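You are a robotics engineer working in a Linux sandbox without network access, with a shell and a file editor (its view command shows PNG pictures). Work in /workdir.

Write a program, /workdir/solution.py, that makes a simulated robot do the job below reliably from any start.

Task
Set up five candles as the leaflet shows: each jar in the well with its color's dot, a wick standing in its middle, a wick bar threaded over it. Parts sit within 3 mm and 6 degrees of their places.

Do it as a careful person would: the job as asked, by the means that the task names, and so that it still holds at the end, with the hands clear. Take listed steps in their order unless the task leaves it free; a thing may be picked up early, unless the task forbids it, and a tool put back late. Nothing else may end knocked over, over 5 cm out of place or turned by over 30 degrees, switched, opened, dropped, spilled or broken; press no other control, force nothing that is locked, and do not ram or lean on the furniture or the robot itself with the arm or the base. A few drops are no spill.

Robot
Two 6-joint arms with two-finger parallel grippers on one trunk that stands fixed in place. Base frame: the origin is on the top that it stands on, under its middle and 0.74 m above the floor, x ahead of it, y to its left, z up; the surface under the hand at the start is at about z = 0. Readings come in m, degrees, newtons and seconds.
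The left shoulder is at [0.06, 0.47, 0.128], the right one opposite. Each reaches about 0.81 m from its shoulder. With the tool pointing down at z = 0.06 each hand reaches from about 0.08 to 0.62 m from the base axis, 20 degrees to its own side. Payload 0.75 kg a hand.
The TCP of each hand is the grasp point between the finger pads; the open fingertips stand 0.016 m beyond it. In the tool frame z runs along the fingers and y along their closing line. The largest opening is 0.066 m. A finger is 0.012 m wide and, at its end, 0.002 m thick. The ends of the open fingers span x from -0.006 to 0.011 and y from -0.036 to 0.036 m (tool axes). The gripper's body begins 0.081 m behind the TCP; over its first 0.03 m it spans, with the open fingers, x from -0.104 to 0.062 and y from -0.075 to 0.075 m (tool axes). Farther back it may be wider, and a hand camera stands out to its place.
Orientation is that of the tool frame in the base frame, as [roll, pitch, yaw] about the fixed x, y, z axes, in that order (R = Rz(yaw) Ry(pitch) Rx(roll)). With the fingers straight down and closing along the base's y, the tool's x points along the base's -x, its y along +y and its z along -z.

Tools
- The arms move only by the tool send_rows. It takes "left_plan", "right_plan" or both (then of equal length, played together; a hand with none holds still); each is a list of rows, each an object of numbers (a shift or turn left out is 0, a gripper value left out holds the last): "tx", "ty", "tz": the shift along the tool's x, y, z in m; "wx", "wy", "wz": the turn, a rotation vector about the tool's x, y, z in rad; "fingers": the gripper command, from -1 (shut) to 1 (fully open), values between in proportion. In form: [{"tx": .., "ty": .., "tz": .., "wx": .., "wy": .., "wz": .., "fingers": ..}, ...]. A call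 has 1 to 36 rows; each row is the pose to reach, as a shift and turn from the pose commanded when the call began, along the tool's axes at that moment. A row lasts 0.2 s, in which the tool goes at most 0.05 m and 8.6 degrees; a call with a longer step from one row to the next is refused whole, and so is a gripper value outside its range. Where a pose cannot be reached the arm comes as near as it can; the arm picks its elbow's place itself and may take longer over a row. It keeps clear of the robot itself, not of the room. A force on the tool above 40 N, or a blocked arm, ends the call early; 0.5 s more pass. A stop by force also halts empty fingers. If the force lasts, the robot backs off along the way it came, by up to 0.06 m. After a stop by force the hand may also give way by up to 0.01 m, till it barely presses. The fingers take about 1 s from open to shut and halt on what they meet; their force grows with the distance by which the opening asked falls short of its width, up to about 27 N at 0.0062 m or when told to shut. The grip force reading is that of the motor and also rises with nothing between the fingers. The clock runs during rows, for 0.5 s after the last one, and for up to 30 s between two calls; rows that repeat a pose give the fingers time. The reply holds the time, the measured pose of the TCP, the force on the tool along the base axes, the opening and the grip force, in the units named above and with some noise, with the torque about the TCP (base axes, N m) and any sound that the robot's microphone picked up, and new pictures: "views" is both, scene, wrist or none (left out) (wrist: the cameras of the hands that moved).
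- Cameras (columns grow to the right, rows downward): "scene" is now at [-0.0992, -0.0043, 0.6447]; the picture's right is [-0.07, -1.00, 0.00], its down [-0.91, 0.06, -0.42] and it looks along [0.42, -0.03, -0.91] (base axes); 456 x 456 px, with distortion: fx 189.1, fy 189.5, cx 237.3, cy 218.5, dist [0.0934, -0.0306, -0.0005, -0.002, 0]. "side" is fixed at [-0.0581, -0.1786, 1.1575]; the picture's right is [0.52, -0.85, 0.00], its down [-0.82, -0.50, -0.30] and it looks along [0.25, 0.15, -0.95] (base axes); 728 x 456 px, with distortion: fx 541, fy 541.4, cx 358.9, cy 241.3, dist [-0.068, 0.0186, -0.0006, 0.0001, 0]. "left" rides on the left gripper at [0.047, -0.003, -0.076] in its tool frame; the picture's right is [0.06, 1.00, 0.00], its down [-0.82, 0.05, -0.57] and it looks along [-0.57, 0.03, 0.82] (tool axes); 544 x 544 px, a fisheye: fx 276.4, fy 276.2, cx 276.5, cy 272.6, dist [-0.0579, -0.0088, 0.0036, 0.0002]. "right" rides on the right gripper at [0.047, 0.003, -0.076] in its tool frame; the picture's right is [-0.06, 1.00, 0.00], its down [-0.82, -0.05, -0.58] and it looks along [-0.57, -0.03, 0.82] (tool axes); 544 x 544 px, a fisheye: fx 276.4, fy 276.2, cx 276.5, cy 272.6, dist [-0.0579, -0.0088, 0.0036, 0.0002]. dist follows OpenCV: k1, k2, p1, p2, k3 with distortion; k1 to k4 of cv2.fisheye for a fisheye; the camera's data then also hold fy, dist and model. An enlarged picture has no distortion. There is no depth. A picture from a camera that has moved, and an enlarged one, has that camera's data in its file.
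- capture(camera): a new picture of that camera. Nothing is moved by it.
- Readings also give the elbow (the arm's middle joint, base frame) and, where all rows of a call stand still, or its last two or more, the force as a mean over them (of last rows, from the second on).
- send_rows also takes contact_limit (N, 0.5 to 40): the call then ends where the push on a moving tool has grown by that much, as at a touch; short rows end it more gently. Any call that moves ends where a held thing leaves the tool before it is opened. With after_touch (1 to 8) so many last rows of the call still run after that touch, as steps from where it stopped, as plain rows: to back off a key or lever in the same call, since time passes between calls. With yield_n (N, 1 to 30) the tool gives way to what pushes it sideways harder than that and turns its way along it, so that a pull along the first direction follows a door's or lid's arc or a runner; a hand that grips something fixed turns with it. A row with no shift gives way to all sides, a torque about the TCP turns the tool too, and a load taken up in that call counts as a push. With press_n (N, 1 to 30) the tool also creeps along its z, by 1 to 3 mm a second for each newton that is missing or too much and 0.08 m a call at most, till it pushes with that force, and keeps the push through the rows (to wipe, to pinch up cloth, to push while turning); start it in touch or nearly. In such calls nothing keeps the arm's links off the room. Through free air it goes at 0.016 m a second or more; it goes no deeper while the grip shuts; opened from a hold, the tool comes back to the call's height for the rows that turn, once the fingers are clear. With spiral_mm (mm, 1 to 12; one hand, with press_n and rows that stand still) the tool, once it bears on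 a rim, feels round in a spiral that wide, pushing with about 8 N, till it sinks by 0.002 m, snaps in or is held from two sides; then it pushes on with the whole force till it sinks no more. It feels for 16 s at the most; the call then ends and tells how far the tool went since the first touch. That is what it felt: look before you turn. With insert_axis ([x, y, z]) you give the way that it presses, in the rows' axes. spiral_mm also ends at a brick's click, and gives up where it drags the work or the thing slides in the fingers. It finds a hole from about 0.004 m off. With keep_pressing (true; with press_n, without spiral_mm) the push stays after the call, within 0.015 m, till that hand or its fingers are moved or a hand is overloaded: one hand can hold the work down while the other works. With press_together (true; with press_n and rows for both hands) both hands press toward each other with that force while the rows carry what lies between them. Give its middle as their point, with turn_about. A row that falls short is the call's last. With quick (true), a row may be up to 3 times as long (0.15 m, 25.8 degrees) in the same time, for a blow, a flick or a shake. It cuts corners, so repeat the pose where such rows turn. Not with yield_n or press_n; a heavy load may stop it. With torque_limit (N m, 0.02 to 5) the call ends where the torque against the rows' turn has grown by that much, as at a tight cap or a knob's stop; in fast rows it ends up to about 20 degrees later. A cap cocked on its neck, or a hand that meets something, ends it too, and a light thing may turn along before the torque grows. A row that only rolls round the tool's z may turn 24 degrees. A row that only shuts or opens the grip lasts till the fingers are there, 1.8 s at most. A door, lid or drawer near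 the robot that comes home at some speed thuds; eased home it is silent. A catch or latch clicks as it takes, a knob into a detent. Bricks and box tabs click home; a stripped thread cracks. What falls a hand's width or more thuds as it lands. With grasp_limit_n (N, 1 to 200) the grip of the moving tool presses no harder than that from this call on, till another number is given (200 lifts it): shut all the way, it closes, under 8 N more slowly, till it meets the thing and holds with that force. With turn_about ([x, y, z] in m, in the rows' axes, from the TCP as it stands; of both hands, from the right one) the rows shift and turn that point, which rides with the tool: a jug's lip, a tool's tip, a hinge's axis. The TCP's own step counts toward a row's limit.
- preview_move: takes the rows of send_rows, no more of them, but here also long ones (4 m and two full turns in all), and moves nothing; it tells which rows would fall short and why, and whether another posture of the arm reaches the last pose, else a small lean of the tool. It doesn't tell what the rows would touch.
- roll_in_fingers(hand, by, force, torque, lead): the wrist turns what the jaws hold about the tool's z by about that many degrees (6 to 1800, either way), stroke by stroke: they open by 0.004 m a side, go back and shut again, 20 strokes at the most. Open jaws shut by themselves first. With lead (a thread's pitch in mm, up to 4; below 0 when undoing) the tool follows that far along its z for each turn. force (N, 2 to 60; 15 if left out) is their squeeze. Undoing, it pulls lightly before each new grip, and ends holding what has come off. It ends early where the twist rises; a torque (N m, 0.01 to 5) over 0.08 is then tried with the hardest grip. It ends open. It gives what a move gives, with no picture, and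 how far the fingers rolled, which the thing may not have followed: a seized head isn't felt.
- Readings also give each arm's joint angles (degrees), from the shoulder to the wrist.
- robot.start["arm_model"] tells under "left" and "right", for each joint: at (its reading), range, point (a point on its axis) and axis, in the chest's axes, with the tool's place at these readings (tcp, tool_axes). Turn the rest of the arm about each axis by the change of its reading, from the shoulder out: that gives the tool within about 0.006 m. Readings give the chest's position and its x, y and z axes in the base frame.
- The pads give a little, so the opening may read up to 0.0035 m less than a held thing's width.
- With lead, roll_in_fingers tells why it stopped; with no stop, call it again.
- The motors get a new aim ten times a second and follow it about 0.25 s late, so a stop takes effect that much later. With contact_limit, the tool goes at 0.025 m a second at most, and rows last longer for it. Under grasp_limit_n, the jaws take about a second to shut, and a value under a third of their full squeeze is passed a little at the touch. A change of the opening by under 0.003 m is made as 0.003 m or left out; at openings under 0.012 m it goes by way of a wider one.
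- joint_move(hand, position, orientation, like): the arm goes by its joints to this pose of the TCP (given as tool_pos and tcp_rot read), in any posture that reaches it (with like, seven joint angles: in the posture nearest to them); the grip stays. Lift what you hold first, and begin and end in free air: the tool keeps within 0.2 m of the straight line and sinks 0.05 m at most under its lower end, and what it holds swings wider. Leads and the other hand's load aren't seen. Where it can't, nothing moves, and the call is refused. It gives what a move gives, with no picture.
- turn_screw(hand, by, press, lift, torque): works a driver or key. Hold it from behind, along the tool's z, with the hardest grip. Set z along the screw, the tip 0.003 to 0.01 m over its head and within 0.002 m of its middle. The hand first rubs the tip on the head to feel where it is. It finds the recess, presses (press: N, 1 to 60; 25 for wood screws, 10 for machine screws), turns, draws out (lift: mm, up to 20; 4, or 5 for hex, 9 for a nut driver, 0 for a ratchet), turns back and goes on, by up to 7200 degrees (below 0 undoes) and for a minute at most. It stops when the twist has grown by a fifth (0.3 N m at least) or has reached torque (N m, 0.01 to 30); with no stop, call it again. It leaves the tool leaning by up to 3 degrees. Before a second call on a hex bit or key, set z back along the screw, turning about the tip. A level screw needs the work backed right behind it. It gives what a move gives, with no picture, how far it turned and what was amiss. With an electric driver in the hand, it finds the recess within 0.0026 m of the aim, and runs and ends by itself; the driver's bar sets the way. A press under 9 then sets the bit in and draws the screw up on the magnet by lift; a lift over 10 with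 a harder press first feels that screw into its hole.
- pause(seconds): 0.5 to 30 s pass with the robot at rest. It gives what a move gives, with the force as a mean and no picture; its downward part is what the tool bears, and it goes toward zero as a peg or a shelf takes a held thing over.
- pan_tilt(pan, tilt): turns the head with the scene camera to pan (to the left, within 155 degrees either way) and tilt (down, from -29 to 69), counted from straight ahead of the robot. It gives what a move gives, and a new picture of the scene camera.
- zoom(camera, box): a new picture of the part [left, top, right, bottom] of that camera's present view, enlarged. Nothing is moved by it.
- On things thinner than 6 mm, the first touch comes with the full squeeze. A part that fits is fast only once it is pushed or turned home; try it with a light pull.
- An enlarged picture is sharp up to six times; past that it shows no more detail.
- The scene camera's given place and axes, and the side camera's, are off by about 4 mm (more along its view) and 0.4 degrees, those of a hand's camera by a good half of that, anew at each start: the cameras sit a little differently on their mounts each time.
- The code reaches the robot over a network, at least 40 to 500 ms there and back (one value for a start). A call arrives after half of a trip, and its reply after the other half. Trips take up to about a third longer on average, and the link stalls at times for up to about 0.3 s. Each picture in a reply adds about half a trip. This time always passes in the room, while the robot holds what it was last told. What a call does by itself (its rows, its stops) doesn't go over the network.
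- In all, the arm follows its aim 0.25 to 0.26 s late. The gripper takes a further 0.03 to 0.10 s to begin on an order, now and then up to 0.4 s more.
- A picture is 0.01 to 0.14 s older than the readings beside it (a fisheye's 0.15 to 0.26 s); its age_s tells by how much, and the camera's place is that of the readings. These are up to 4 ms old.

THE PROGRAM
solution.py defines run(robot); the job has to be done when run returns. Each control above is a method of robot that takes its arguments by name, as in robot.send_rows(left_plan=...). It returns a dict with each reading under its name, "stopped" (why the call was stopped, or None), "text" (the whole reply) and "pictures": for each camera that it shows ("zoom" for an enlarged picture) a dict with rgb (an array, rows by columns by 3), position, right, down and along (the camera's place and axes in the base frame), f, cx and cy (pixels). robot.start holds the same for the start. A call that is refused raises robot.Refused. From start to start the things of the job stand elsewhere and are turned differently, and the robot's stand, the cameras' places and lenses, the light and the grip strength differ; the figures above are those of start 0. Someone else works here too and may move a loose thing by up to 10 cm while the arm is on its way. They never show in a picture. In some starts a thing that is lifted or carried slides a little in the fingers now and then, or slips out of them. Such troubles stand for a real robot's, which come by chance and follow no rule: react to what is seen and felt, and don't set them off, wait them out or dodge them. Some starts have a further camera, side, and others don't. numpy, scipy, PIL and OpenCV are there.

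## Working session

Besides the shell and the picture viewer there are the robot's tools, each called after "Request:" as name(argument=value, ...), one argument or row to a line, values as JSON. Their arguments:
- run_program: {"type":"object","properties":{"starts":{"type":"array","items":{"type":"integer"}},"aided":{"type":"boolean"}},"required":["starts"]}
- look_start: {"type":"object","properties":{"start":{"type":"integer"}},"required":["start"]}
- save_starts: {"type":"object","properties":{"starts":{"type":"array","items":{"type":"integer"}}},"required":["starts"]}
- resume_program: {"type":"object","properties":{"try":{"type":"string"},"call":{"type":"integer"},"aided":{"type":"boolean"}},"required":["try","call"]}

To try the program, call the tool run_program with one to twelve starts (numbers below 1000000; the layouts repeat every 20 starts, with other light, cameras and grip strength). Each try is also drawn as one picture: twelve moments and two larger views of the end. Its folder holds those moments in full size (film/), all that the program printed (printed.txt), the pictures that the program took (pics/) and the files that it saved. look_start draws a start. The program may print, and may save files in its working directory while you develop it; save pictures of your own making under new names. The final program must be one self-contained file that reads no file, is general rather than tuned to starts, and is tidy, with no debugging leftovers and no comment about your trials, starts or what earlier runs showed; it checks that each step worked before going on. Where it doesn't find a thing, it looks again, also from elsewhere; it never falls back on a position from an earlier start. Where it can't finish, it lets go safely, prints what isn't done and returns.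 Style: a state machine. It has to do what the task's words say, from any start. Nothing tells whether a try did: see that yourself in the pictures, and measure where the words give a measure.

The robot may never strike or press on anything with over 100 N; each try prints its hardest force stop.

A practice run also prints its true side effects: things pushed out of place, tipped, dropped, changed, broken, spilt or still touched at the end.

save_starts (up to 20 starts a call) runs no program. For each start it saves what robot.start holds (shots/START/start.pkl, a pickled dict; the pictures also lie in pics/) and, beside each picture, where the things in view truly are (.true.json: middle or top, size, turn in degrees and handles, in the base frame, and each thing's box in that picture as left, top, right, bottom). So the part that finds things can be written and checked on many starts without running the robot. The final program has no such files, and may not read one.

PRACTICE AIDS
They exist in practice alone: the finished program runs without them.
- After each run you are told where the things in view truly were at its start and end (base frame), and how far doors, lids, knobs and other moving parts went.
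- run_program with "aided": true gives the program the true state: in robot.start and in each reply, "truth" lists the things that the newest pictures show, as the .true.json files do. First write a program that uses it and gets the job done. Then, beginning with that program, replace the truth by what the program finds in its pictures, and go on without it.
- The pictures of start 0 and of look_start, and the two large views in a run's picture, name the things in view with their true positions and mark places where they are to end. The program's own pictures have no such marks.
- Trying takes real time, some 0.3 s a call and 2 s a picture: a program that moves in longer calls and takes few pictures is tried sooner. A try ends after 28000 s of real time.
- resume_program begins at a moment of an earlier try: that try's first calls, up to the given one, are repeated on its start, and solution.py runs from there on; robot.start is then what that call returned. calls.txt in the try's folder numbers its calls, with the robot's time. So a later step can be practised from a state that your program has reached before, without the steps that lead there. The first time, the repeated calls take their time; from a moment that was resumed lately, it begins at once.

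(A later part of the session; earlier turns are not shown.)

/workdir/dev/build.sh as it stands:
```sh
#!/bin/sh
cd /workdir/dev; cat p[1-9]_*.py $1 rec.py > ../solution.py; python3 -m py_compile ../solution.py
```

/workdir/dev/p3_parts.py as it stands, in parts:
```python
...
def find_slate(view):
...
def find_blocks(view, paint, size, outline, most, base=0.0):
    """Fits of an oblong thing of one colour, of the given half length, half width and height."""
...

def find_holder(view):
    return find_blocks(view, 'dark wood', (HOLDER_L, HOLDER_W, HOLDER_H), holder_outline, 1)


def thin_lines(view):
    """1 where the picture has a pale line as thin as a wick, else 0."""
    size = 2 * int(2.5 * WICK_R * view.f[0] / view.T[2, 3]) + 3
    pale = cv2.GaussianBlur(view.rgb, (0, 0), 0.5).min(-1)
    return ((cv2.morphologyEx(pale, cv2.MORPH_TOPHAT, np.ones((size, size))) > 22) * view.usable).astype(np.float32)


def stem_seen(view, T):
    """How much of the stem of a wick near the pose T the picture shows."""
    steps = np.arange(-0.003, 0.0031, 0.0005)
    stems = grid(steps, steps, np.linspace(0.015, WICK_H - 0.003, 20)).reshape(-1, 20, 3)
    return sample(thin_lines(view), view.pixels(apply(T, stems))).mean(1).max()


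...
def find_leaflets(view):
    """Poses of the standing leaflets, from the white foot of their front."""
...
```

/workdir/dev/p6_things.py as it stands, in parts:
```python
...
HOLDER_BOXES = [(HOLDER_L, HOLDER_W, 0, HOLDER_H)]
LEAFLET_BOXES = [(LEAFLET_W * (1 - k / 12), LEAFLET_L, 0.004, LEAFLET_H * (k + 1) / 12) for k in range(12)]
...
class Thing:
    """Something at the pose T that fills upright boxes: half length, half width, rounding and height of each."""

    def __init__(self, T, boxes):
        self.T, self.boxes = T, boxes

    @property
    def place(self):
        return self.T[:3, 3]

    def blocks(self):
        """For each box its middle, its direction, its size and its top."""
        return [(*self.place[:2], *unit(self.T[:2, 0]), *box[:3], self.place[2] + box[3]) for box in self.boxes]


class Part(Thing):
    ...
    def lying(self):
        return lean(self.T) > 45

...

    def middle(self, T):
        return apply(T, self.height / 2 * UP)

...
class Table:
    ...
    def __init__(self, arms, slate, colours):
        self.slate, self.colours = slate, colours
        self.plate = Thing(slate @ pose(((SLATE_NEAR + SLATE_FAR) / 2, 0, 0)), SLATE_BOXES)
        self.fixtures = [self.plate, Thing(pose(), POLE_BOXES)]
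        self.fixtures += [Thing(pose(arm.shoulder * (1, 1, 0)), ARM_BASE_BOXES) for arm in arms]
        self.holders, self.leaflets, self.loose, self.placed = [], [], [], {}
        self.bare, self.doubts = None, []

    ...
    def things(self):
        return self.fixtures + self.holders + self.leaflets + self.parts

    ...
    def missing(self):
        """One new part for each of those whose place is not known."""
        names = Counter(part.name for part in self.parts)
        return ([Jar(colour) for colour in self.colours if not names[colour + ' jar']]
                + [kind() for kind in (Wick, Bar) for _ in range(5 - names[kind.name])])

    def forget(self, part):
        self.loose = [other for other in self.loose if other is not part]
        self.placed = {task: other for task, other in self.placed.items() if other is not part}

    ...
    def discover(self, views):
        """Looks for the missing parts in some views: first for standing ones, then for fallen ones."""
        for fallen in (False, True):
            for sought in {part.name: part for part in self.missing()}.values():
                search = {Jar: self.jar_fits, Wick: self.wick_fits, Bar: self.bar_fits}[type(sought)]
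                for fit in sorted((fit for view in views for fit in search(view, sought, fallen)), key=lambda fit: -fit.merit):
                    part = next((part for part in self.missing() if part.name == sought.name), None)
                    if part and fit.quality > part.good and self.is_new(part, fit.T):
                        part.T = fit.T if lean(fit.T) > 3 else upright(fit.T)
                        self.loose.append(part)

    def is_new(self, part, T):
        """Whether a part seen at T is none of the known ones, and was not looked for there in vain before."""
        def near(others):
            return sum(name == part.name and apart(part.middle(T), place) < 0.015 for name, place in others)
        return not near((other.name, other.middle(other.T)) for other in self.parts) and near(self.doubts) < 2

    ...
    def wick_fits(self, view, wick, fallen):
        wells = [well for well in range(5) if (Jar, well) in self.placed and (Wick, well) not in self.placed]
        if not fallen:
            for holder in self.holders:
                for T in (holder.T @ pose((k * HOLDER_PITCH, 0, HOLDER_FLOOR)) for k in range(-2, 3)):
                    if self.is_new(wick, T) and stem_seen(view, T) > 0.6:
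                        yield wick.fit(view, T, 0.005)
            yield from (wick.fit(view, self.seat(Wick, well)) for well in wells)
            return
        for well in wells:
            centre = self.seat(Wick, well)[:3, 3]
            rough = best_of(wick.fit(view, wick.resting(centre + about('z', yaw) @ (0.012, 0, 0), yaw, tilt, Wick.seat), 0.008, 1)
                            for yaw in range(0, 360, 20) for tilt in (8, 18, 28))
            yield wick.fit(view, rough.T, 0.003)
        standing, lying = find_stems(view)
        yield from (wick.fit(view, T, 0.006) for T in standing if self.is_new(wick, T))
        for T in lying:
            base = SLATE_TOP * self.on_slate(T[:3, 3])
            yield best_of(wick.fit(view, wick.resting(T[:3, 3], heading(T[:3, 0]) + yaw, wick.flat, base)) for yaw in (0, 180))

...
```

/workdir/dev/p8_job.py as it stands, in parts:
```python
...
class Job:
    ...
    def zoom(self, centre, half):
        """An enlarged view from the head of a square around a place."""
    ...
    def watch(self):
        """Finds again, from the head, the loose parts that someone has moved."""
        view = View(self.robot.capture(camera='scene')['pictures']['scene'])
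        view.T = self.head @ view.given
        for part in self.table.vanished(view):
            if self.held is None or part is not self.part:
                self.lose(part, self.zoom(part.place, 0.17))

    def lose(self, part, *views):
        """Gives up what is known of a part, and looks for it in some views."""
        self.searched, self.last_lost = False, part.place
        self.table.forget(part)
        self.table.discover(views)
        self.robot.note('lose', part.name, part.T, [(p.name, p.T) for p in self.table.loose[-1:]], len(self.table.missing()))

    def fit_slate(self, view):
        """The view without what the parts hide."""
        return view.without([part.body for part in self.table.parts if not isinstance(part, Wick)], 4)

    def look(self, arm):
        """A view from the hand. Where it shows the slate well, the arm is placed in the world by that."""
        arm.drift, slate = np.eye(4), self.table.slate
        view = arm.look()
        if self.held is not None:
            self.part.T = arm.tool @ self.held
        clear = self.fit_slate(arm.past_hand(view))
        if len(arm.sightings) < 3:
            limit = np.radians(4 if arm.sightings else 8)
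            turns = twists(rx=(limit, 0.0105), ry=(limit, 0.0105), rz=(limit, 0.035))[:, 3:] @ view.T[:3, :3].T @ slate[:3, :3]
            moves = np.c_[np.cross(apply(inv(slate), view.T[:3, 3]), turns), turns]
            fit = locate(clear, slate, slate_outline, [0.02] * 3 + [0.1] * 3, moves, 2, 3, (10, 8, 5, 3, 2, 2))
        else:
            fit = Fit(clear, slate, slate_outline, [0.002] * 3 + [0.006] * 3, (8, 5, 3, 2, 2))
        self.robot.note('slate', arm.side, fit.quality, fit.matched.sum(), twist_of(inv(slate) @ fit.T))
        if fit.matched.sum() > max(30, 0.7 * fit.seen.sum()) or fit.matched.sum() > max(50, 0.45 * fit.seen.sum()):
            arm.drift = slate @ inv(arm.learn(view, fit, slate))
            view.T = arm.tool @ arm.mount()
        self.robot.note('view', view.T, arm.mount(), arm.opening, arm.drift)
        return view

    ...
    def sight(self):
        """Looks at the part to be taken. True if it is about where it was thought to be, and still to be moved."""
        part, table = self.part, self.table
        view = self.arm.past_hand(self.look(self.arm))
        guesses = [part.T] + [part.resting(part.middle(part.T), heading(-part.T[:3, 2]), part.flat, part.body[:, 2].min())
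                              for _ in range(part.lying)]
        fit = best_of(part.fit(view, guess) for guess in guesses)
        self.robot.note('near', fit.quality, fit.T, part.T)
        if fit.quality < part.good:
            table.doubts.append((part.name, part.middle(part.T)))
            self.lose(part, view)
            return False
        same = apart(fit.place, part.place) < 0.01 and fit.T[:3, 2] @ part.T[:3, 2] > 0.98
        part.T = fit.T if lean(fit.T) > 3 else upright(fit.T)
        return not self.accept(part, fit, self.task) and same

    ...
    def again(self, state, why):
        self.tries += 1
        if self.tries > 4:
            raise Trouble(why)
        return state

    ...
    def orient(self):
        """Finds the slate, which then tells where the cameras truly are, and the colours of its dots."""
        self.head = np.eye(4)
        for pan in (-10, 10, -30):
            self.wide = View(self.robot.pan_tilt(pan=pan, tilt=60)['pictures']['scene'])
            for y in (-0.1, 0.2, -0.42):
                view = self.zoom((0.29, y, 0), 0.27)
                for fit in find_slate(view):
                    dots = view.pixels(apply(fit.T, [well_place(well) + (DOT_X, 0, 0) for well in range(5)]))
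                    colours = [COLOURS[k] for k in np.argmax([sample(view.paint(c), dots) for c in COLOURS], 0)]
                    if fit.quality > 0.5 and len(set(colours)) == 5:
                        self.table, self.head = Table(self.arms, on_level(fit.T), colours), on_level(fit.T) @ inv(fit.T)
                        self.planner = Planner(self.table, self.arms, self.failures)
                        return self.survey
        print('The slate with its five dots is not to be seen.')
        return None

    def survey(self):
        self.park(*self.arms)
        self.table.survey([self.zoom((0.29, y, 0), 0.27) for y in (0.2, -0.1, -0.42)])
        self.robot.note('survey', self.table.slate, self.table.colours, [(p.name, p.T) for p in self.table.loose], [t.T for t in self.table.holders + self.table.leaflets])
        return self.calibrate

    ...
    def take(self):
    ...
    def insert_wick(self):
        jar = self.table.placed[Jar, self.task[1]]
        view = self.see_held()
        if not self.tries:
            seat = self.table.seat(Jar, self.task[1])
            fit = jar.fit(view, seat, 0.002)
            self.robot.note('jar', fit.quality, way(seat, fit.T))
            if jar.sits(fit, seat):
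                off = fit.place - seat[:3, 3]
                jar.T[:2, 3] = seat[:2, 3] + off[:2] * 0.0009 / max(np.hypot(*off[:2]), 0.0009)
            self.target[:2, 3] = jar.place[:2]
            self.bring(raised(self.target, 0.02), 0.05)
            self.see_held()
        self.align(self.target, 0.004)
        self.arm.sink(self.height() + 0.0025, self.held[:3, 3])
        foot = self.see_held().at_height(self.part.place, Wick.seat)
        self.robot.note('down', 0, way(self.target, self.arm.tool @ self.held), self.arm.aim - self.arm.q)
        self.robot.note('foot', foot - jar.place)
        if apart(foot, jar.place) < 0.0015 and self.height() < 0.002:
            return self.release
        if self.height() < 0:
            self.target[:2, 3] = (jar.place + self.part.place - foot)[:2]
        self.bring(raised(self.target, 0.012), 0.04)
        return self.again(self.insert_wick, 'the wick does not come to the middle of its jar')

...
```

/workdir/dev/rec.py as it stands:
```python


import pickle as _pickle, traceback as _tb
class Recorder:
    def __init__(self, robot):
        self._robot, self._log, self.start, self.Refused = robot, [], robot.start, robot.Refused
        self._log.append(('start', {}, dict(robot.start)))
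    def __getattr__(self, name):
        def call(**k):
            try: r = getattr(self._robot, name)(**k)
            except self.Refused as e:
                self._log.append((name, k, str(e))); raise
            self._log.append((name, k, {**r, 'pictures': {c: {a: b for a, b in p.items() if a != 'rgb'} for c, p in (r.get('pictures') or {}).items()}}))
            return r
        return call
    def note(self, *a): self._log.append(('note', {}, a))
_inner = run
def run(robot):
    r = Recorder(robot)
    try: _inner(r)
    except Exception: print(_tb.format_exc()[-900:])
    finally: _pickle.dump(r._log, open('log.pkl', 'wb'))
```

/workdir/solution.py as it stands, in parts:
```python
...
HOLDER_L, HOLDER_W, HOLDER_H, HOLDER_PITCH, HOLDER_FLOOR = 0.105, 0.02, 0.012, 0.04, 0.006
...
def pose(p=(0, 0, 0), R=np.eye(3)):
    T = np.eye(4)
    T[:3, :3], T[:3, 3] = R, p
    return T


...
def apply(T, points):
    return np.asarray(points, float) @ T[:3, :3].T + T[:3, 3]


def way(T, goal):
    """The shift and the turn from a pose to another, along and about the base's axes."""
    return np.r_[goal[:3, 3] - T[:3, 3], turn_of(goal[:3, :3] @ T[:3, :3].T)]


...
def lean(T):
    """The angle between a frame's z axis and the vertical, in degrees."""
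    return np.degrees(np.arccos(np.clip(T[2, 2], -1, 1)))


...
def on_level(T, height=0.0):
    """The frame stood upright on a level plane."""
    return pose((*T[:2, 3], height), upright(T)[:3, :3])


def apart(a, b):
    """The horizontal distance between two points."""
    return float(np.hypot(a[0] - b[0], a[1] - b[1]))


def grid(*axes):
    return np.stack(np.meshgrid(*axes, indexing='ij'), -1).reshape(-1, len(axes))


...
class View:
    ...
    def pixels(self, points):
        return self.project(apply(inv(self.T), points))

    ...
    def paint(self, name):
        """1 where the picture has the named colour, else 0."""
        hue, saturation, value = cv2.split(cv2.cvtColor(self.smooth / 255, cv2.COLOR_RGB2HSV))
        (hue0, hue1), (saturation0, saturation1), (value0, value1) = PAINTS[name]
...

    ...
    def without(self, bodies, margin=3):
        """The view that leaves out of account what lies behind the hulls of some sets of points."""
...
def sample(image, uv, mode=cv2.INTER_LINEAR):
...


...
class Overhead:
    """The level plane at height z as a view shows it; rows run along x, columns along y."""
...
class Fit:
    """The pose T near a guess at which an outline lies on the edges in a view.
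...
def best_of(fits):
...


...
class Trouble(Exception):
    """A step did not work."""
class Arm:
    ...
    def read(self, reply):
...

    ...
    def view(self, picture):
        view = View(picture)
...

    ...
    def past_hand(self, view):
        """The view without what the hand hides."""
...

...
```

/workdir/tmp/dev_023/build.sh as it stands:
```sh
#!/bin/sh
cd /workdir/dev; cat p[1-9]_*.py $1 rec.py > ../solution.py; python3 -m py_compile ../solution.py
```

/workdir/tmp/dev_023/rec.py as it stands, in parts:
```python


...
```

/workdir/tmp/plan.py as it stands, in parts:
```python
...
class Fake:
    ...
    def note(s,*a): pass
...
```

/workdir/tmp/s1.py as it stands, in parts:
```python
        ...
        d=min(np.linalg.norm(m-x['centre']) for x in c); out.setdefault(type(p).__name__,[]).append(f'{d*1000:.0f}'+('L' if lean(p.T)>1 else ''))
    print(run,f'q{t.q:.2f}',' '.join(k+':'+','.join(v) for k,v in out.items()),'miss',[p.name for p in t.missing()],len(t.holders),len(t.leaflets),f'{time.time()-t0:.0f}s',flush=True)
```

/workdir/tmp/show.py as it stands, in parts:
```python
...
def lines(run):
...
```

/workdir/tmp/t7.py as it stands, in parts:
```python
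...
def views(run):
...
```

Request:
run_program(
  starts=[30,31,32,33],
  aided=true,
)

```text
start 30: the program ran to its end; ended at 94 s after 40 calls; force stops 0; side effects: none; picture: runs/024_start30/film.png
truly, at the start (base frame, m): red candle jar middle [0.401, -0.625, 0.031], turned -115.0 degrees; waxed wick middle [0.374, -0.383, 0.051], turned -100.0 degrees; wick bar middle [0.266, 0.087, 0.008], turned 121.0 degrees; yellow candle jar middle [0.198, -0.617, 0.031], turned -53.0 degrees; waxed wick middle [0.367, -0.422, 0.051], turned -100.0 degrees; wick bar middle [0.522, -0.065, 0.008], turned 16.0 degrees; green candle jar middle [0.212, -0.033, 0.031], turned -108.0 degrees; waxed wick middle [0.36, -0.461, 0.051], turned -100.0 degrees; wick bar middle [0.456, 0.002, 0.008], turned -48.0 degrees; blue candle jar middle [0.324, -0.041, 0.031], turned -98.0 degrees; waxed wick middle [0.353, -0.501, 0.051], turned -100.0 degrees; wick bar middle [0.499, -0.225, 0.008], turned 96.0 degrees; purple candle jar middle [0.297, 0.181, 0.031], turned -40.0 degrees; waxed wick middle [0.346, -0.54, 0.051], turned -100.0 degrees; wick bar middle [0.41, -0.237, 0.008], turned 40.0 degrees; purple mosaic tile middle [0.374, 0.408, 0.008], turned 110.0 degrees
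truly, at the end (base frame, m): red candle jar middle [0.401, -0.625, 0.031], turned -115.0 degrees; waxed wick middle [0.374, -0.383, 0.051], turned -100.0 degrees; wick bar middle [0.266, 0.087, 0.008], turned 121.0 degrees; yellow candle jar middle [0.198, -0.617, 0.031], turned -53.0 degrees; waxed wick middle [0.367, -0.422, 0.051], turned -100.0 degrees; wick bar middle [0.522, -0.065, 0.008], turned 16.0 degrees; green candle jar middle [0.212, -0.033, 0.031], turned -108.0 degrees; waxed wick middle [0.36, -0.461, 0.051], turned -100.0 degrees; wick bar middle [0.456, 0.002, 0.008], turned -48.0 degrees; blue candle jar middle [0.324, -0.041, 0.031], turned -98.0 degrees; waxed wick middle [0.353, -0.501, 0.051], turned -100.0 degrees; wick bar middle [0.499, -0.225, 0.008], turned 96.0 degrees; purple candle jar middle [0.297, 0.181, 0.031], turned -40.0 degrees; waxed wick middle [0.346, -0.54, 0.051], turned -100.0 degrees; wick bar middle [0.41, -0.237, 0.008], turned 40.0 degrees; leaflet middle [0.58, -0.644, 0.133], turned -98.0 degrees
Traceback (most recent call last):
  File "solution.py", line 1770, in run
    try: _inner(r)
         ~~~~~~^^^
  File "solution.py", line 1750, in run
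    Job(robot).run()
    ~~~~~~~~~~~~~~^^
  File "solution.py", line 1289, in run
    state = state()
  File "solution.py", line 1555, in approach
    if not self.sight():
           ~~~~~~~~~~^^
  File "solution.py", line 1368, in sight
    for _ in range(part.lying)]
             ~~~~~^^^^^^^^^^^^
TypeError: 'numpy.bool' object cannot be interpreted as an integer

start 31: the program ran to its end; ended at 78 s after 39 calls; force stops 0; side effects: none; picture: runs/024_start31/film.png
truly, at the start (base frame, m): red candle jar middle [0.259, -0.5, 0.031], turned -47.0 degrees; waxed wick middle [0.365, -0.265, 0.051], turned -89.0 degrees; wick bar middle [0.518, 0.078, 0.008], turned 23.0 degrees; yellow candle jar middle [0.321, -0.625, 0.031], turned 64.0 degrees; waxed wick middle [0.365, -0.305, 0.051], turned -89.0 degrees; wick bar middle [0.436, -0.123, 0.008], turned 148.0 degrees; green candle jar middle [0.22, 0.094, 0.031], turned 111.0 degrees; waxed wick middle [0.366, -0.345, 0.051], turned -89.0 degrees; wick bar middle [0.359, -0.091, 0.008], turned 78.0 degrees; blue candle jar middle [0.316, 0.079, 0.031], turned -64.0 degrees; waxed wick middle [0.367, -0.385, 0.051], turned -89.0 degrees; wick bar middle [0.528, -0.085, 0.008], turned -149.0 degrees; purple candle jar middle [0.267, 0.241, 0.031], turned 169.0 degrees; waxed wick middle [0.368, -0.425, 0.051], turned -89.0 degrees; wick bar middle [0.469, -0.212, 0.008], turned -23.0 degrees; purple mosaic tile middle [0.374, 0.508, 0.008], turned 110.0 degrees
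truly, at the end (base frame, m): red candle jar middle [0.259, -0.5, 0.031], turned -47.0 degrees; waxed wick middle [0.365, -0.265, 0.051], turned -89.0 degrees; wick bar middle [0.518, 0.078, 0.008], turned 23.0 degrees; yellow candle jar middle [0.321, -0.625, 0.031], turned 64.0 degrees; waxed wick middle [0.365, -0.305, 0.051], turned -89.0 degrees; wick bar middle [0.436, -0.123, 0.008], turned 148.0 degrees; green candle jar middle [0.22, 0.094, 0.031], turned 111.0 degrees; waxed wick middle [0.366, -0.345, 0.051], turned -89.0 degrees; wick bar middle [0.359, -0.091, 0.008], turned 78.0 degrees; blue candle jar middle [0.316, 0.079, 0.031], turned -64.0 degrees; waxed wick middle [0.367, -0.385, 0.051], turned -89.0 degrees; wick bar middle [0.528, -0.085, 0.008], turned -149.0 degrees; purple candle jar middle [0.267, 0.241, 0.031], turned 169.0 degrees; waxed wick middle [0.368, -0.425, 0.051], turned -89.0 degrees; wick bar middle [0.469, -0.212, 0.008], turned -23.0 degrees; wick holder middle [0.366, -0.345, 0.006], turned -89.0 degrees
Traceback (most recent call last):
  File "solution.py", line 1770, in run
    try: _inner(r)
         ~~~~~~^^^
  File "solution.py", line 1750, in run
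    Job(robot).run()
    ~~~~~~~~~~~~~~^^
  File "solution.py", line 1289, in run
    state = state()
  File "solution.py", line 1555, in approach
    if not self.sight():
           ~~~~~~~~~~^^
  File "solution.py", line 1368, in sight
    for _ in range(part.lying)]
             ~~~~~^^^^^^^^^^^^
TypeError: 'numpy.bool' object cannot be interpreted as an integer

start 32: the program ran to its end; ended at 82 s after 43 calls; force stops 0; side effects: none; picture: runs/024_start32/film.png
truly, at the start (base frame, m): red candle jar middle [0.356, -0.431, 0.031], turned -41.0 degrees; waxed wick middle [0.348, -0.167, 0.051], turned -85.0 degrees; wick bar middle [0.386, 0.1, 0.008], turned 10.0 degrees; yellow candle jar middle [0.212, -0.561, 0.031], turned -36.0 degrees; waxed wick middle [0.352, -0.207, 0.051], turned -85.0 degrees; wick bar middle [0.478, 0.034, 0.008], turned -174.0 degrees; green candle jar middle [0.145, 0.13, 0.031], turned -85.0 degrees; waxed wick middle [0.356, -0.247, 0.051], turned -85.0 degrees; wick bar middle [0.426, -0.097, 0.008], turned 32.0 degrees; blue candle jar middle [0.365, 0.21, 0.031], turned -66.0 degrees; waxed wick middle [0.36, -0.287, 0.051], turned -85.0 degrees; wick bar middle [0.478, -0.016, 0.008], turned 21.0 degrees; purple candle jar middle [0.398, 0.365, 0.031], turned 87.0 degrees; waxed wick middle [0.363, -0.326, 0.051], turned -85.0 degrees; wick bar middle [0.555, 0.109, 0.008], turned -60.0 degrees; pouring slate middle [0.254, -0.1, 0.009], turned -90.0 degrees
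truly, at the end (base frame, m): red candle jar middle [0.356, -0.431, 0.031], turned -41.0 degrees; waxed wick middle [0.348, -0.167, 0.051], turned -85.0 degrees; wick bar middle [0.386, 0.1, 0.008], turned 10.0 degrees; yellow candle jar middle [0.212, -0.561, 0.031], turned -36.0 degrees; waxed wick middle [0.352, -0.207, 0.051], turned -85.0 degrees; wick bar middle [0.478, 0.034, 0.008], turned -174.0 degrees; green candle jar middle [0.145, 0.13, 0.031], turned -85.0 degrees; waxed wick middle [0.356, -0.247, 0.051], turned -85.0 degrees; wick bar middle [0.426, -0.097, 0.008], turned 32.0 degrees; blue candle jar middle [0.365, 0.21, 0.031], turned -66.0 degrees; waxed wick middle [0.36, -0.287, 0.051], turned -85.0 degrees; wick bar middle [0.478, -0.016, 0.008], turned 21.0 degrees; purple candle jar middle [0.398, 0.365, 0.031], turned 87.0 degrees; waxed wick middle [0.363, -0.326, 0.051], turned -85.0 degrees; wick bar middle [0.555, 0.109, 0.008], turned -60.0 degrees; wick holder middle [0.356, -0.247, 0.006], turned -85.0 degrees
Traceback (most recent call last):
  File "solution.py", line 1770, in run
    try: _inner(r)
         ~~~~~~^^^
  File "solution.py", line 1750, in run
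    Job(robot).run()
    ~~~~~~~~~~~~~~^^
  File "solution.py", line 1289, in run
    state = state()
  File "solution.py", line 1555, in approach
    if not self.sight():
           ~~~~~~~~~~^^
  File "solution.py", line 1368, in sight
    for _ in range(part.lying)]
             ~~~~~^^^^^^^^^^^^
TypeError: 'numpy.bool' object cannot be interpreted as an integer

start 33: the program ran to its end; ended at 84 s after 42 calls; force stops 0; side effects: none; picture: runs/024_start33/film.png
truly, at the start (base frame, m): red candle jar middle [0.169, -0.37, 0.031], turned -140.0 degrees; waxed wick middle [0.358, -0.151, 0.051], turned -92.0 degrees; wick bar middle [0.485, 0.072, 0.008], turned -107.0 degrees; yellow candle jar middle [0.405, -0.48, 0.031], turned -13.0 degrees; waxed wick middle [0.357, -0.191, 0.051], turned -92.0 degrees; wick bar middle [0.463, -0.166, 0.008], turned -66.0 degrees; green candle jar middle [0.119, 0.139, 0.031], turned -58.0 degrees; waxed wick middle [0.355, -0.231, 0.051], turned -92.0 degrees; wick bar middle [0.328, 0.213, 0.008], turned -175.0 degrees; blue candle jar middle [0.525, 0.253, 0.031], turned -111.0 degrees; waxed wick middle [0.354, -0.271, 0.051], turned -92.0 degrees; wick bar middle [0.414, -0.023, 0.008], turned 173.0 degrees; purple candle jar middle [0.245, 0.32, 0.031], turned 109.0 degrees; waxed wick middle [0.352, -0.311, 0.051], turned -92.0 degrees; wick bar middle [0.41, 0.179, 0.008], turned 121.0 degrees; leaflet middle [0.607, -0.415, 0.133], turned -90.0 degrees
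truly, at the end (base frame, m): red candle jar middle [0.169, -0.37, 0.031], turned -140.0 degrees; waxed wick middle [0.358, -0.151, 0.051], turned -92.0 degrees; wick bar middle [0.485, 0.072, 0.008], turned -107.0 degrees; yellow candle jar middle [0.405, -0.48, 0.031], turned -13.0 degrees; waxed wick middle [0.357, -0.191, 0.051], turned -92.0 degrees; wick bar middle [0.463, -0.166, 0.008], turned -66.0 degrees; green candle jar middle [0.119, 0.139, 0.031], turned -58.0 degrees; waxed wick middle [0.355, -0.231, 0.051], turned -92.0 degrees; wick bar middle [0.328, 0.213, 0.008], turned -175.0 degrees; blue candle jar middle [0.525, 0.253, 0.031], turned -111.0 degrees; waxed wick middle [0.354, -0.271, 0.051], turned -92.0 degrees; wick bar middle [0.414, -0.023, 0.008], turned 173.0 degrees; purple candle jar middle [0.245, 0.32, 0.031], turned 109.0 degrees; waxed wick middle [0.352, -0.311, 0.051], turned -92.0 degrees; wick bar middle [0.41, 0.179, 0.008], turned 121.0 degrees; wick holder middle [0.355, -0.231, 0.006], turned -92.0 degrees
Traceback (most recent call last):
  File "solution.py", line 1770, in run
    try: _inner(r)
         ~~~~~~^^^
  File "solution.py", line 1750, in run
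    Job(robot).run()
    ~~~~~~~~~~~~~~^^
  File "solution.py", line 1289, in run
    state = state()
  File "solution.py", line 1555, in approach
    if not self.sight():
           ~~~~~~~~~~^^
  File "solution.py", line 1368, in sight
    for _ in range(part.lying)]
             ~~~~~^^^^^^^^^^^^
TypeError: 'numpy.bool' object cannot be interpreted as an integer
```

```bash
cd /workdir/dev && python3 - <<'E'
s=open('p8_job.py').read()
old=s[s.index("        guesses = [part.T] + [part.resting"):s.index("        self.robot.note('near'")]
new='''        fit = part.fit(view, part.T)
'''
s=s.replace(old,new)
old=s[s.index("        for part in self.table.vanished(view):"):s.index("    def lose(")]
new='''        for thing in self.table.vanished(view):
            if thing is self.table.plate:
                raise Trouble('the slate has been moved')
            if self.held is None or thing is not self.part:
                self.lose(thing, self.zoom(thing.place, 0.17))

'''
s=s.replace(old,new)
s=s.replace('''    def lose(self, part, *views):
        """Gives up what is known of a part, and looks for it in some views."""
        self.searched, self.last_lost = False, part.place
        self.table.forget(part)
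        self.table.discover(views)
        self.robot.note('lose', part.name, part.T, [(p.name, p.T) for p in self.table.loose[-1:]], len(self.table.missing()))

    def fit_slate(self, view):
        """The view without what the parts hide."""
        return view.without([part.body for part in self.table.parts if not isinstance(part, Wick)], 4)
''','''    def lose(self, thing, *views):
        """Gives up what is known of a thing, and looks for it in some views."""
        self.searched, self.last_lost = False, thing.place
        self.table.forget(thing)
        self.table.discover(views)
        self.robot.note('lose', getattr(thing, 'name', 'holder'), thing.T, [(p.name, p.T) for p in self.table.loose[-1:]], len(self.table.missing()))
''')
s=s.replace("clear = self.fit_slate(arm.past_hand(view))","clear = self.table.past_parts(arm.past_hand(view))")
s=s.replace('''        self.table.survey([self.zoom((0.29, y, 0), 0.27) for y in (0.2, -0.1, -0.42)])
''','''        views = [self.zoom((0.29, y, 0), 0.27) for y in (0.2, -0.1, -0.42)]
        if not self.table.slate_stays(views[1]):
            return self.again(self.orient, 'the slate is not where it was')
        self.table.survey(views)
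''')
open('p8_job.py','w').write(s)
s=open('p6_things.py').read()
old=s[s.index("    def forget(self, part):"):s.index("            for sought in {part.name")]
new='''    def past_parts(self, view):
        """The view without what jars and bars hide."""
        return view.without([part.body for part in self.parts if not isinstance(part, Wick)], 4)

    def forget(self, thing):
        gone = [thing]
        if thing is self.holder:
            self.holder, gone = None, [part for part in self.loose if isinstance(part, Wick)]
        self.loose = [part for part in self.loose if part not in gone]
        self.placed = {task: part for task, part in self.placed.items() if part not in gone}

    def vanished(self, view):
        """The things in whose places a view from the head shows the bare table. Wicks are too thin to tell."""
        bare = view.paint('table')
        self.bare = np.maximum(Overhead(view, 0, 0.01).take(bare) > 0.5, self.bare)
        return [thing for thing in [self.plate, self.holder] + self.loose if thing and not isinstance(thing, Wick)
                and sample(bare, view.pixels(thing.core)).mean() > (0.4 if isinstance(thing, Part) else 0.15)]

    def slate_stays(self, view):
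        fit = Fit(self.past_parts(view), self.slate, slate_outline, [0.002, 0.002, 0.001, 0.002, 0.002, 0.01], (4, 3, 2, 2))
        return fit.quality > 0.45 and apart(fit.place, self.plate.place) < 0.1 and np.abs(way(self.slate, fit.T)[:2]).max() < 0.004

    def survey(self, views):
        """Takes note of what some views of the whole table show."""
        for thing in [thing for view in views for thing in self.vanished(view)]:
            self.forget(thing)
        self.find_holder(views)
        self.leaflets = self.leaflets or [Thing(T, LEAFLET_BOXES) for T in find_leaflets(views[-1])]
        self.discover(views)

    def find_holder(self, views):
        fits = [fit for view in views for fit in find_blocks(view, 'dark wood', (HOLDER_L, HOLDER_W, HOLDER_H), holder_outline, 1)]
        fit = best_of(fits) if fits else None
        if fit and fit.quality > 0.6 and not (self.holder and apart(fit.place, self.holder.place) < 0.006):
            self.forget(self.holder)
            self.holder = Thing(on_level(fit.T), HOLDER_BOXES)

    def discover(self, views):
        """Looks for the missing parts in some views: first for standing ones, then for fallen ones."""
        if not self.holder:
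            self.find_holder(views)
        for fallen in (False, True):
'''
s=s.replace(old,new)
s=s.replace(" and apart(fit.place, self.plate.place) < 0.1 and np.abs(way(self.slate, fit.T)[:2]).max() < 0.004"," and apart(fit.place, self.slate[:3, 3]) < 0.004")
s=s.replace("""        self.holders, self.leaflets, self.loose, self.placed = [], [], [], {}
        self.bare, self.doubts = None, []""","""        self.holder, self.leaflets, self.loose, self.placed = None, [], [], {}
        self.bare, self.doubts = False, []""")
s=s.replace("return self.fixtures + self.holders + self.leaflets + self.parts","return [thing for thing in self.fixtures + [self.holder] + self.leaflets + self.parts if thing]")
s=s.replace("""            for holder in self.holders:
                for T in (holder.T @ pose((k * HOLDER_PITCH, 0, HOLDER_FLOOR)) for k in range(-2, 3)):
                    if self.is_new(wick, T) and stem_seen(view, T) > 0.6:
                        yield wick.fit(view, T, 0.005)
""","""            for T in [self.holder.T @ pose((k * HOLDER_PITCH, 0, HOLDER_FLOOR)) for k in range(-2, 3) if self.holder]:
                if self.is_new(wick, T) and stem_seen(view, T) > 0.6:
                    yield wick.fit(view, T, 0.005)
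""")
s=s.replace('''    def blocks(self):
        """For each box''','''    @property
    def core(self):
        """Points well within it."""
        length, width, _, height = self.boxes[0]
        return apply(self.T, grid(np.linspace(-0.95, 0.95, 20) * length, np.linspace(-0.7, 0.7, 5) * width, [0.7 * height]))

    def blocks(self):
        """For each box''')
s=s.replace('''    def middle(self, T):''','''    @property
    def core(self):
        return (self.body + self.middle(self.T)) / 2

    def middle(self, T):''')
s=s.replace("        return lean(self.T) > 45","        return bool(lean(self.T) > 45)")
open('p6_things.py','w').write(s)
s=open('p3_parts.py').read()
a=s.index("def find_holder"); b=s.index("def thin_lines")
open('p3_parts.py','w').write(s[:a]+s[b:])
s=open('p8_job.py').read()
s=s.replace("[t.T for t in self.table.holders + self.table.leaflets]","[t.T for t in [self.table.holder] + self.table.leaflets if t]")
open('p8_job.py','w').write(s)
E
cd ../tmp; sed -i 's/t.holders=\[Thing(\(.*\),HOLDER_BOXES)\]/t.holder=Thing(\1,HOLDER_BOXES)/' plan.py; sed -i 's/len(t.holders)/bool(t.holder),t.slate_stays(vs[1])/' s1.py; python3 s1.py 024_start30 023_start28; python3 plan.py 0; python3 -m pyflakes ../solution.py 2>&1 | head; sh ../dev/build.sh; python3 show.py 024_start30 0 50 | cut -c1-150 | tail -32
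```

```text
024_start30 q0.30 Jar:4,19 Wick:5,4,4,4,6 Bar:6,5,5,6,21 miss [] True False 1 14s
023_start28 q1.00 Jar:8,8,5,7,6 Wick:7,8,9,8,8 Bar:8,7,7,8,7 miss [] True True 1 10s
0 rR20/9 yR10/9 gL0/15 bL20/15 pL10*/9 pR10/17 wL20/19 wR10/19 wR0/19 wR0/19 wR0/19 bL0/16 bL10/16 bR0/16 bL10*/4 bR10/16 bL20*/4 bR10/16 28s
python3.13: No module named pyflakes
2 state ('prepare', None, None, None)
6 state ('orient', None, None, None)
10 state ('survey', None, None, None)
13 state ('calibrate', None, None, None)
17 slate p020 q0.99 n393 [-2.0 13.2 4.0][1.6 0.5 -0.2]
19 slate p023 q1.00 n318 [-0.1 0.8 0.1][0.2 -0.4 0.0]
21 slate p026 q1.00 n434 [0.5 0.4 0.3][-0.1 -0.1 -0.1]
23 slate p028 q0.99 n288 [0.4 0.4 0.2][-0.0 -0.2 -0.0]
28 slate p036 q1.00 n425 [10.3 26.5 -17.8][3.2 0.0 0.9]
30 slate p038 q0.67 n100 [1.6 1.2 -0.6][0.5 0.6 0.0]
32 slate p041 q0.82 n105 [-0.7 -0.8 0.9][-0.3 -0.3 -0.0]
34 slate p043 q0.99 n494 [-0.4 0.1 -0.4][0.1 -0.0 -0.1]
34 state ('scan', None, None, None)
34 state ('choose', None, None, None)
35 plan red jar right cost0.0 tilt0 at[402 -633 51] goal[263 -141 9]
35 state ('approach', 'red jar', 'right', 0)
40 slate p051 q0.00 n0 [0.0 0.0 0.0][0.0 0.0 0.0]
```

```bash
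cd /workdir/dev && python3 - <<'E'
s=open('p8_job.py').read()
s=s.replace("""            for y in (-0.1, 0.2, -0.42):
                view = self.zoom((0.29, y, 0), 0.27)
""","""            for rough in find_slate(self.wide):
                view = self.zoom(rough.place, 0.24)
""")
s=s.replace("if not self.table.slate_stays(views[1]):","if not any(map(self.table.slate_stays, views)):")
open('p8_job.py','w').write(s)
E
sh build.sh
```

```text
(no output)
```

Request:
run_program(
  starts=[30],
  aided=true,
)

```text
start 30: the program ran to its end; ended at 1094 s after 557 calls; force stops 0; side effects: none; picture: runs/025_start30/film.png
truly, at the start (base frame, m): red candle jar middle [0.401, -0.625, 0.031], turned -115.0 degrees; waxed wick middle [0.374, -0.383, 0.051], turned -100.0 degrees; wick bar middle [0.266, 0.087, 0.008], turned 121.0 degrees; yellow candle jar middle [0.198, -0.617, 0.031], turned -53.0 degrees; waxed wick middle [0.367, -0.422, 0.051], turned -100.0 degrees; wick bar middle [0.522, -0.065, 0.008], turned 16.0 degrees; green candle jar middle [0.212, -0.033, 0.031], turned -108.0 degrees; waxed wick middle [0.36, -0.461, 0.051], turned -100.0 degrees; wick bar middle [0.456, 0.002, 0.008], turned -48.0 degrees; blue candle jar middle [0.324, -0.041, 0.031], turned -98.0 degrees; waxed wick middle [0.353, -0.501, 0.051], turned -100.0 degrees; wick bar middle [0.499, -0.225, 0.008], turned 96.0 degrees; purple candle jar middle [0.297, 0.181, 0.031], turned -40.0 degrees; waxed wick middle [0.346, -0.54, 0.051], turned -100.0 degrees; wick bar middle [0.41, -0.237, 0.008], turned 40.0 degrees; purple mosaic tile middle [0.374, 0.408, 0.008], turned 110.0 degrees
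truly, at the end (base frame, m): red candle jar middle [0.26, -0.136, 0.04], turned -10.0 degrees; waxed wick middle [0.26, -0.136, 0.061], turned -104.0 degrees; wick bar middle [0.26, -0.383, 0.074], turned -2.0 degrees; yellow candle jar middle [0.26, -0.217, 0.04], turned 52.0 degrees; waxed wick middle [0.261, -0.217, 0.061], turned -106.0 degrees; wick bar middle [0.261, -0.3, 0.074], turned -1.0 degrees; green candle jar middle [0.26, -0.3, 0.04], turned -128.0 degrees; waxed wick middle [0.26, -0.3, 0.061], turned -120.0 degrees; wick bar middle [0.262, -0.463, 0.074], turned -180.0 degrees; blue candle jar middle [0.26, -0.383, 0.04], turned -107.0 degrees; waxed wick middle [0.261, -0.463, 0.061], turned -89.0 degrees; wick bar middle [0.261, -0.217, 0.074], turned 0.0 degrees; purple candle jar middle [0.261, -0.464, 0.04], turned -90.0 degrees; waxed wick middle [0.26, -0.383, 0.061], turned 0.0 degrees; wick bar middle [0.262, -0.136, 0.074], turned 0.0 degrees; blue mosaic tile middle [0.26, 0.4, 0.008], turned -10.0 degrees
carry: stopped in row 5 (right hand): the held thing left the tool; the commanded pose is now the measured one
All five candles are set up.
```

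View /workdir/runs/025_start30/film.png

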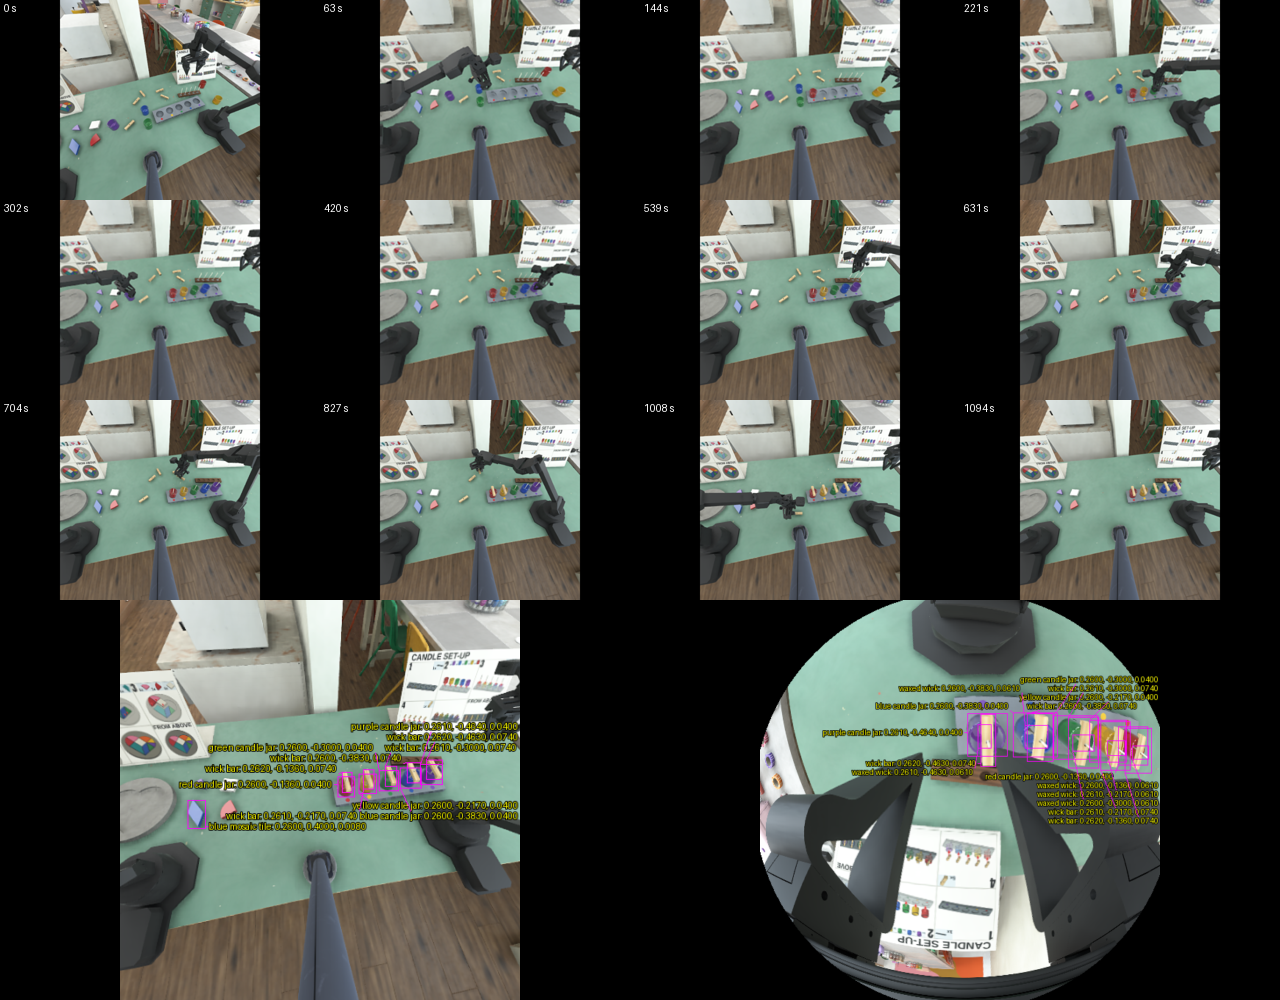

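```bash
cd /workdir/tmp; python3 show.py 025_start30 0 600 plan,lose,check,down,foot,tip,review,jar | cut -c1-130
```

```text
33 plan red jar right cost0.0 tilt0 at[402 -633 51] goal[263 -141 9]
57 down 0.0 [-1.1 -1.1 5.1][-1.5 0.8 0.0] lag[-0.00 -0.10 -0.34 0.04 0.26 -0.04]
59 down 1000.0 [0.4 -0.0 -0.6][0.0 -0.1 0.3] lag[-0.17 -1.97 0.39 0.24 -0.74 -0.05]
62 check p077 q0.90 [0.7 -0.4 -0.4][-0.4 -0.2 0.0]
63 plan yellow jar right cost0.0 tilt0 at[199 -624 51] goal[262 -223 9]
86 down 0.0 [-1.1 -1.5 5.3][-0.9 0.7 -0.3] lag[0.07 0.03 -0.44 0.23 0.23 -0.15]
88 down 1000.0 [-0.0 0.5 -0.6][-0.3 0.1 0.2] lag[-0.07 -0.03 0.42 0.22 -0.70 -0.13]
91 check p110 q0.96 [0.5 1.0 -0.9][0.1 -0.4 0.0]
92 plan green jar right cost0.0 tilt0 at[215 -36 53] goal[262 -305 9]
111 down 0.0 [-1.3 -0.6 6.3][-1.1 0.9 0.3] lag[0.04 0.13 -0.29 0.11 0.03 -0.17]
113 down 1000.0 [0.3 0.2 -0.6][-0.2 0.2 0.1] lag[-0.05 -0.04 0.56 0.13 -0.94 0.08]
116 check p138 q0.89 [0.7 0.7 -0.5][0.1 -0.0 0.0]
117 plan blue jar right cost0.1 tilt0 at[329 -44 52] goal[261 -387 9]
137 down 0.0 [-0.1 -0.3 7.6][-0.6 1.5 -0.2] lag[-0.12 0.61 -0.24 0.12 -0.36 -0.22]
140 down 1000.0 [0.1 -0.3 1.0][2.2 -1.3 0.4] lag[0.06 0.61 -0.15 0.54 -0.09 0.23]
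143 check p168 q0.93 [0.8 -0.5 -0.6][-0.3 -0.2 0.0]
144 plan purple jar left cost3.3 tilt0 at[304 176 52] goal[200 0 0]
163 plan purple jar right cost0.3 tilt0 at[201 2 52] goal[261 -469 9]
178 STOP stopped in row 5 (right hand): the held thing left the tool; the commanded pose is now the measured one
178 lose p204 purple jar [200.5 -2.8 92.0] lean0.9 yaw76 -> bar[525.7 -71.3 0.4] lean0.0 yaw15 missing1
187 plan purple jar right cost0.5 tilt10 at[200 -1 53] goal[261 -469 9]
205 down 0.0 [-0.7 0.5 6.3][0.3 1.3 0.1] lag[0.10 0.39 -0.38 -0.07 -0.12 0.26]
207 down 1000.0 [0.1 -0.2 -0.7][-0.2 0.2 0.3] lag[0.24 0.19 0.29 0.10 -0.74 0.42]
210 check p239 q0.95 [0.5 -0.7 -0.4][-0.6 -0.2 -0.0]
211 plan wick right cost1.8 tilt0 at[379 -389 90] goal[263 -141 16]
222 jar p251 0.9245 [-0.0 -0.3 -0.2][-0.4 0.5 -0.0]
231 down 0.0 [-0.4 -0.1 -1.4][-1.1 0.8 0.0] lag[-0.06 0.02 -0.33 0.09 0.23 0.02]
231 foot p260 [-0.6 -0.4 7.0]
234 check p264 q0.94 [-0.5 -0.5 -0.5][0.1 -0.1 0.0]
235 plan wick right cost1.8 tilt0 at[371 -428 90] goal[262 -223 16]
246 jar p276 0.9717 [0.6 0.9 -0.7][-0.0 -0.4 0.0]
254 down 0.0 [1.0 2.1 1.2][-0.7 0.8 -0.3] lag[-0.10 0.73 -0.28 0.11 -0.10 -0.14]
254 foot p284 [1.2 2.3 7.0]
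262 down 0.0 [0.4 -0.5 -0.3][-0.8 0.8 -0.2] lag[0.03 0.43 -0.27 0.06 0.08 0.02]
262 foot p293 [0.4 -0.5 7.0]
265 check p296 q0.94 [1.0 0.3 -0.4][0.1 -0.1 0.0]
266 plan wick right cost1.9 tilt0 at[362 -466 90] goal[262 -305 16]
277 jar p308 0.8952 [0.1 0.7 0.1][0.1 0.5 -0.0]
286 down 0.0 [0.3 -0.4 0.1][-0.8 0.4 0.2] lag[-0.10 0.61 -0.38 0.05 0.06 0.02]
286 foot p317 [0.3 -0.4 7.0]
289 check p320 q0.98 [0.6 0.6 -0.4][0.2 -0.0 0.0]
290 plan wick right cost1.9 tilt0 at[349 -551 90] goal[261 -387 16]
301 jar p332 0.9245 [0.1 0.4 -0.1][0.5 0.4 -0.0]
311 down 0.0 [1.3 0.9 3.0][-0.2 0.6 0.2] lag[0.27 1.37 -0.25 0.09 0.10 0.21]
311 foot p342 [1.9 1.2 7.0]
320 down 0.0 [0.2 -0.6 -0.3][-0.5 0.9 -0.3] lag[0.08 0.68 -0.28 0.04 0.09 0.33]
320 foot p352 [0.2 -0.7 7.0]
323 check p355 q0.95 [0.6 -0.2 -0.3][0.0 -0.1 0.0]
324 plan wick right cost1.5 tilt0 at[358 -510 90] goal[261 -469 16]
335 jar p367 0.9423 [0.7 0.7 -0.1][0.3 -0.0 0.0]
343 down 0.0 [2.6 -0.1 1.1][0.2 0.2 -0.2] lag[-0.02 1.13 -0.23 0.00 0.04 0.04]
343 foot p375 [2.8 -0.1 7.0]
350 down 0.0 [-0.1 -0.2 -1.0][0.1 1.4 0.0] lag[0.22 0.64 -0.41 0.00 -0.06 0.46]
350 foot p382 [-0.4 -0.2 7.0]
353 check p386 q0.95 [0.5 0.4 -0.7][0.2 -0.2 -0.0]
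354 plan bar right cost1.8 tilt0 at[414 -242 21] goal[263 -141 66]
369 tip p402 0.9333 [-0.6 -0.4 -0.3] [262.4 -141.2 15.7] lean0.1 yaw-0
376 down 0.0 [0.5 1.0 -6.2][-0.5 0.5 -0.0] lag[-0.12 -0.01 -0.38 0.11 0.20 -0.04]
379 down 1000.0 [0.9 0.9 -0.4][0.6 0.2 0.1] lag[0.00 0.20 -0.01 0.19 -0.06 0.22]
382 check p415 q0.96 [0.6 0.4 0.2][0.0 0.2 0.1]
383 plan bar right cost2.0 tilt0 at[501 -229 21] goal[262 -223 66]
398 tip p431 0.9667 [0.9 0.5 -0.4] [263.3 -222.3 15.6] lean0.1 yaw-0
404 down 0.0 [0.6 -1.6 -6.0][-1.3 1.3 -0.0] lag[0.01 0.04 -0.44 -0.07 0.29 0.24]
407 down 1000.0 [-0.3 0.4 -0.2][0.4 -0.2 0.0] lag[-0.28 0.39 -0.15 -0.02 -0.22 -0.18]
410 check p443 q0.97 [0.2 1.0 -0.1][-0.0 0.3 0.1]
411 plan bar right cost3.2 tilt20 at[525 -72 21] goal[262 -305 66]
430 tip p463 0.9848 [-0.1 0.3 0.0] [262.2 -304.4 16.0] lean0.4 yaw-0
439 down 0.0 [-0.5 -1.1 -5.8][-2.2 1.6 -0.1] lag[0.01 0.43 -0.60 -0.19 0.07 0.09]
444 down 1000.0 [0.9 0.0 -0.7][-0.1 0.1 -0.1] lag[0.06 0.33 0.03 -0.42 -0.30 0.40]
447 check p481 q0.96 [0.5 -0.4 -0.4][-0.0 0.2 -1.4]
448 plan bar right cost3.2 tilt20 at[271 82 21] goal[261 -387 66]
469 tip p503 0.9697 [0.2 -0.3 -0.2] [261.7 -387.0 15.8] lean0.2 yaw-0
475 down 0.0 [-0.9 -0.3 -4.2][-1.8 2.2 0.2] lag[0.31 0.61 -0.59 -0.18 0.00 0.40]
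481 down 1000.0 [-0.0 -0.7 -0.4][0.1 0.1 -0.2] lag[0.10 0.63 -0.15 -0.48 -0.31 0.58]
484 check p518 q0.99 [-0.8 -1.5 -0.2][-0.0 0.3 -1.7]
485 plan bar left cost5.2 tilt20 at[460 -3 21] goal[140 0 0]
512 plan bar right cost1.4 tilt0 at[140 0 23] goal[261 -469 66]
533 tip p567 1 [0.4 0.0 0.5] [261.1 -468.6 16.5] lean0.2 yaw-0
540 down 0.0 [0.3 0.1 -5.6][-0.2 2.8 0.5] lag[0.17 0.19 -0.50 0.04 0.08 0.41]
547 down 1000.0 [0.8 -0.0 -0.4][0.3 0.1 0.2] lag[0.32 0.09 0.16 -0.21 -0.25 0.50]
550 check p584 q0.93 [1.4 0.5 -0.0][-0.0 0.3 0.2]
553 review p587 bar 0.9634 [-0.0 0.4 1.0][-0.0 -0.2 0.4]
554 review p588 bar 0.9681 [-0.7 1.2 0.8][-0.1 -0.1 0.3]
555 review p589 bar 0.9362 [-0.3 0.2 0.8][-0.0 -0.2 -1.1]
556 review p590 bar 0.9681 [-1.5 -0.8 0.9][-0.1 -0.1 -1.4]
557 review p591 bar 0.9681 [0.6 1.6 0.7][-0.2 -0.1 0.4]
```

```bash
cd /workdir/dev && sed -i 's/self.align(self.target, 0.004)/self.align(raised(self.target, 0.001), 0.004)/' p8_job.py && sh build.sh && cat > ../tmp/res.py <<'E'
"""Judges the end of aided runs by the last true places, and sums up the troubles."""
from show import *
for run in sorted(sum([glob.glob(f'/workdir/runs/{a}*') for a in sys.argv[1:]],[])):
    name=run.split('/')[-1]; L=lines(name); st=[(c,eval(s)) for c,t,s in L if t=='state']
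    n=Counter(s[0] for c,s in st)
    ev=[f'{c}:{s.split("[")[0][5:].strip()}' for c,t,s in L if t=='lose']
    print(name,f"calls{L[-1][0]} jar{n['insert_jar']} wick{n['insert_wick']} thread{n['thread_bar']} seat{n['seat_bar']} put{n['put_down']} surv{n['survey']} rev{n['review']} lost",ev)
E
```

```text
(no output)
```

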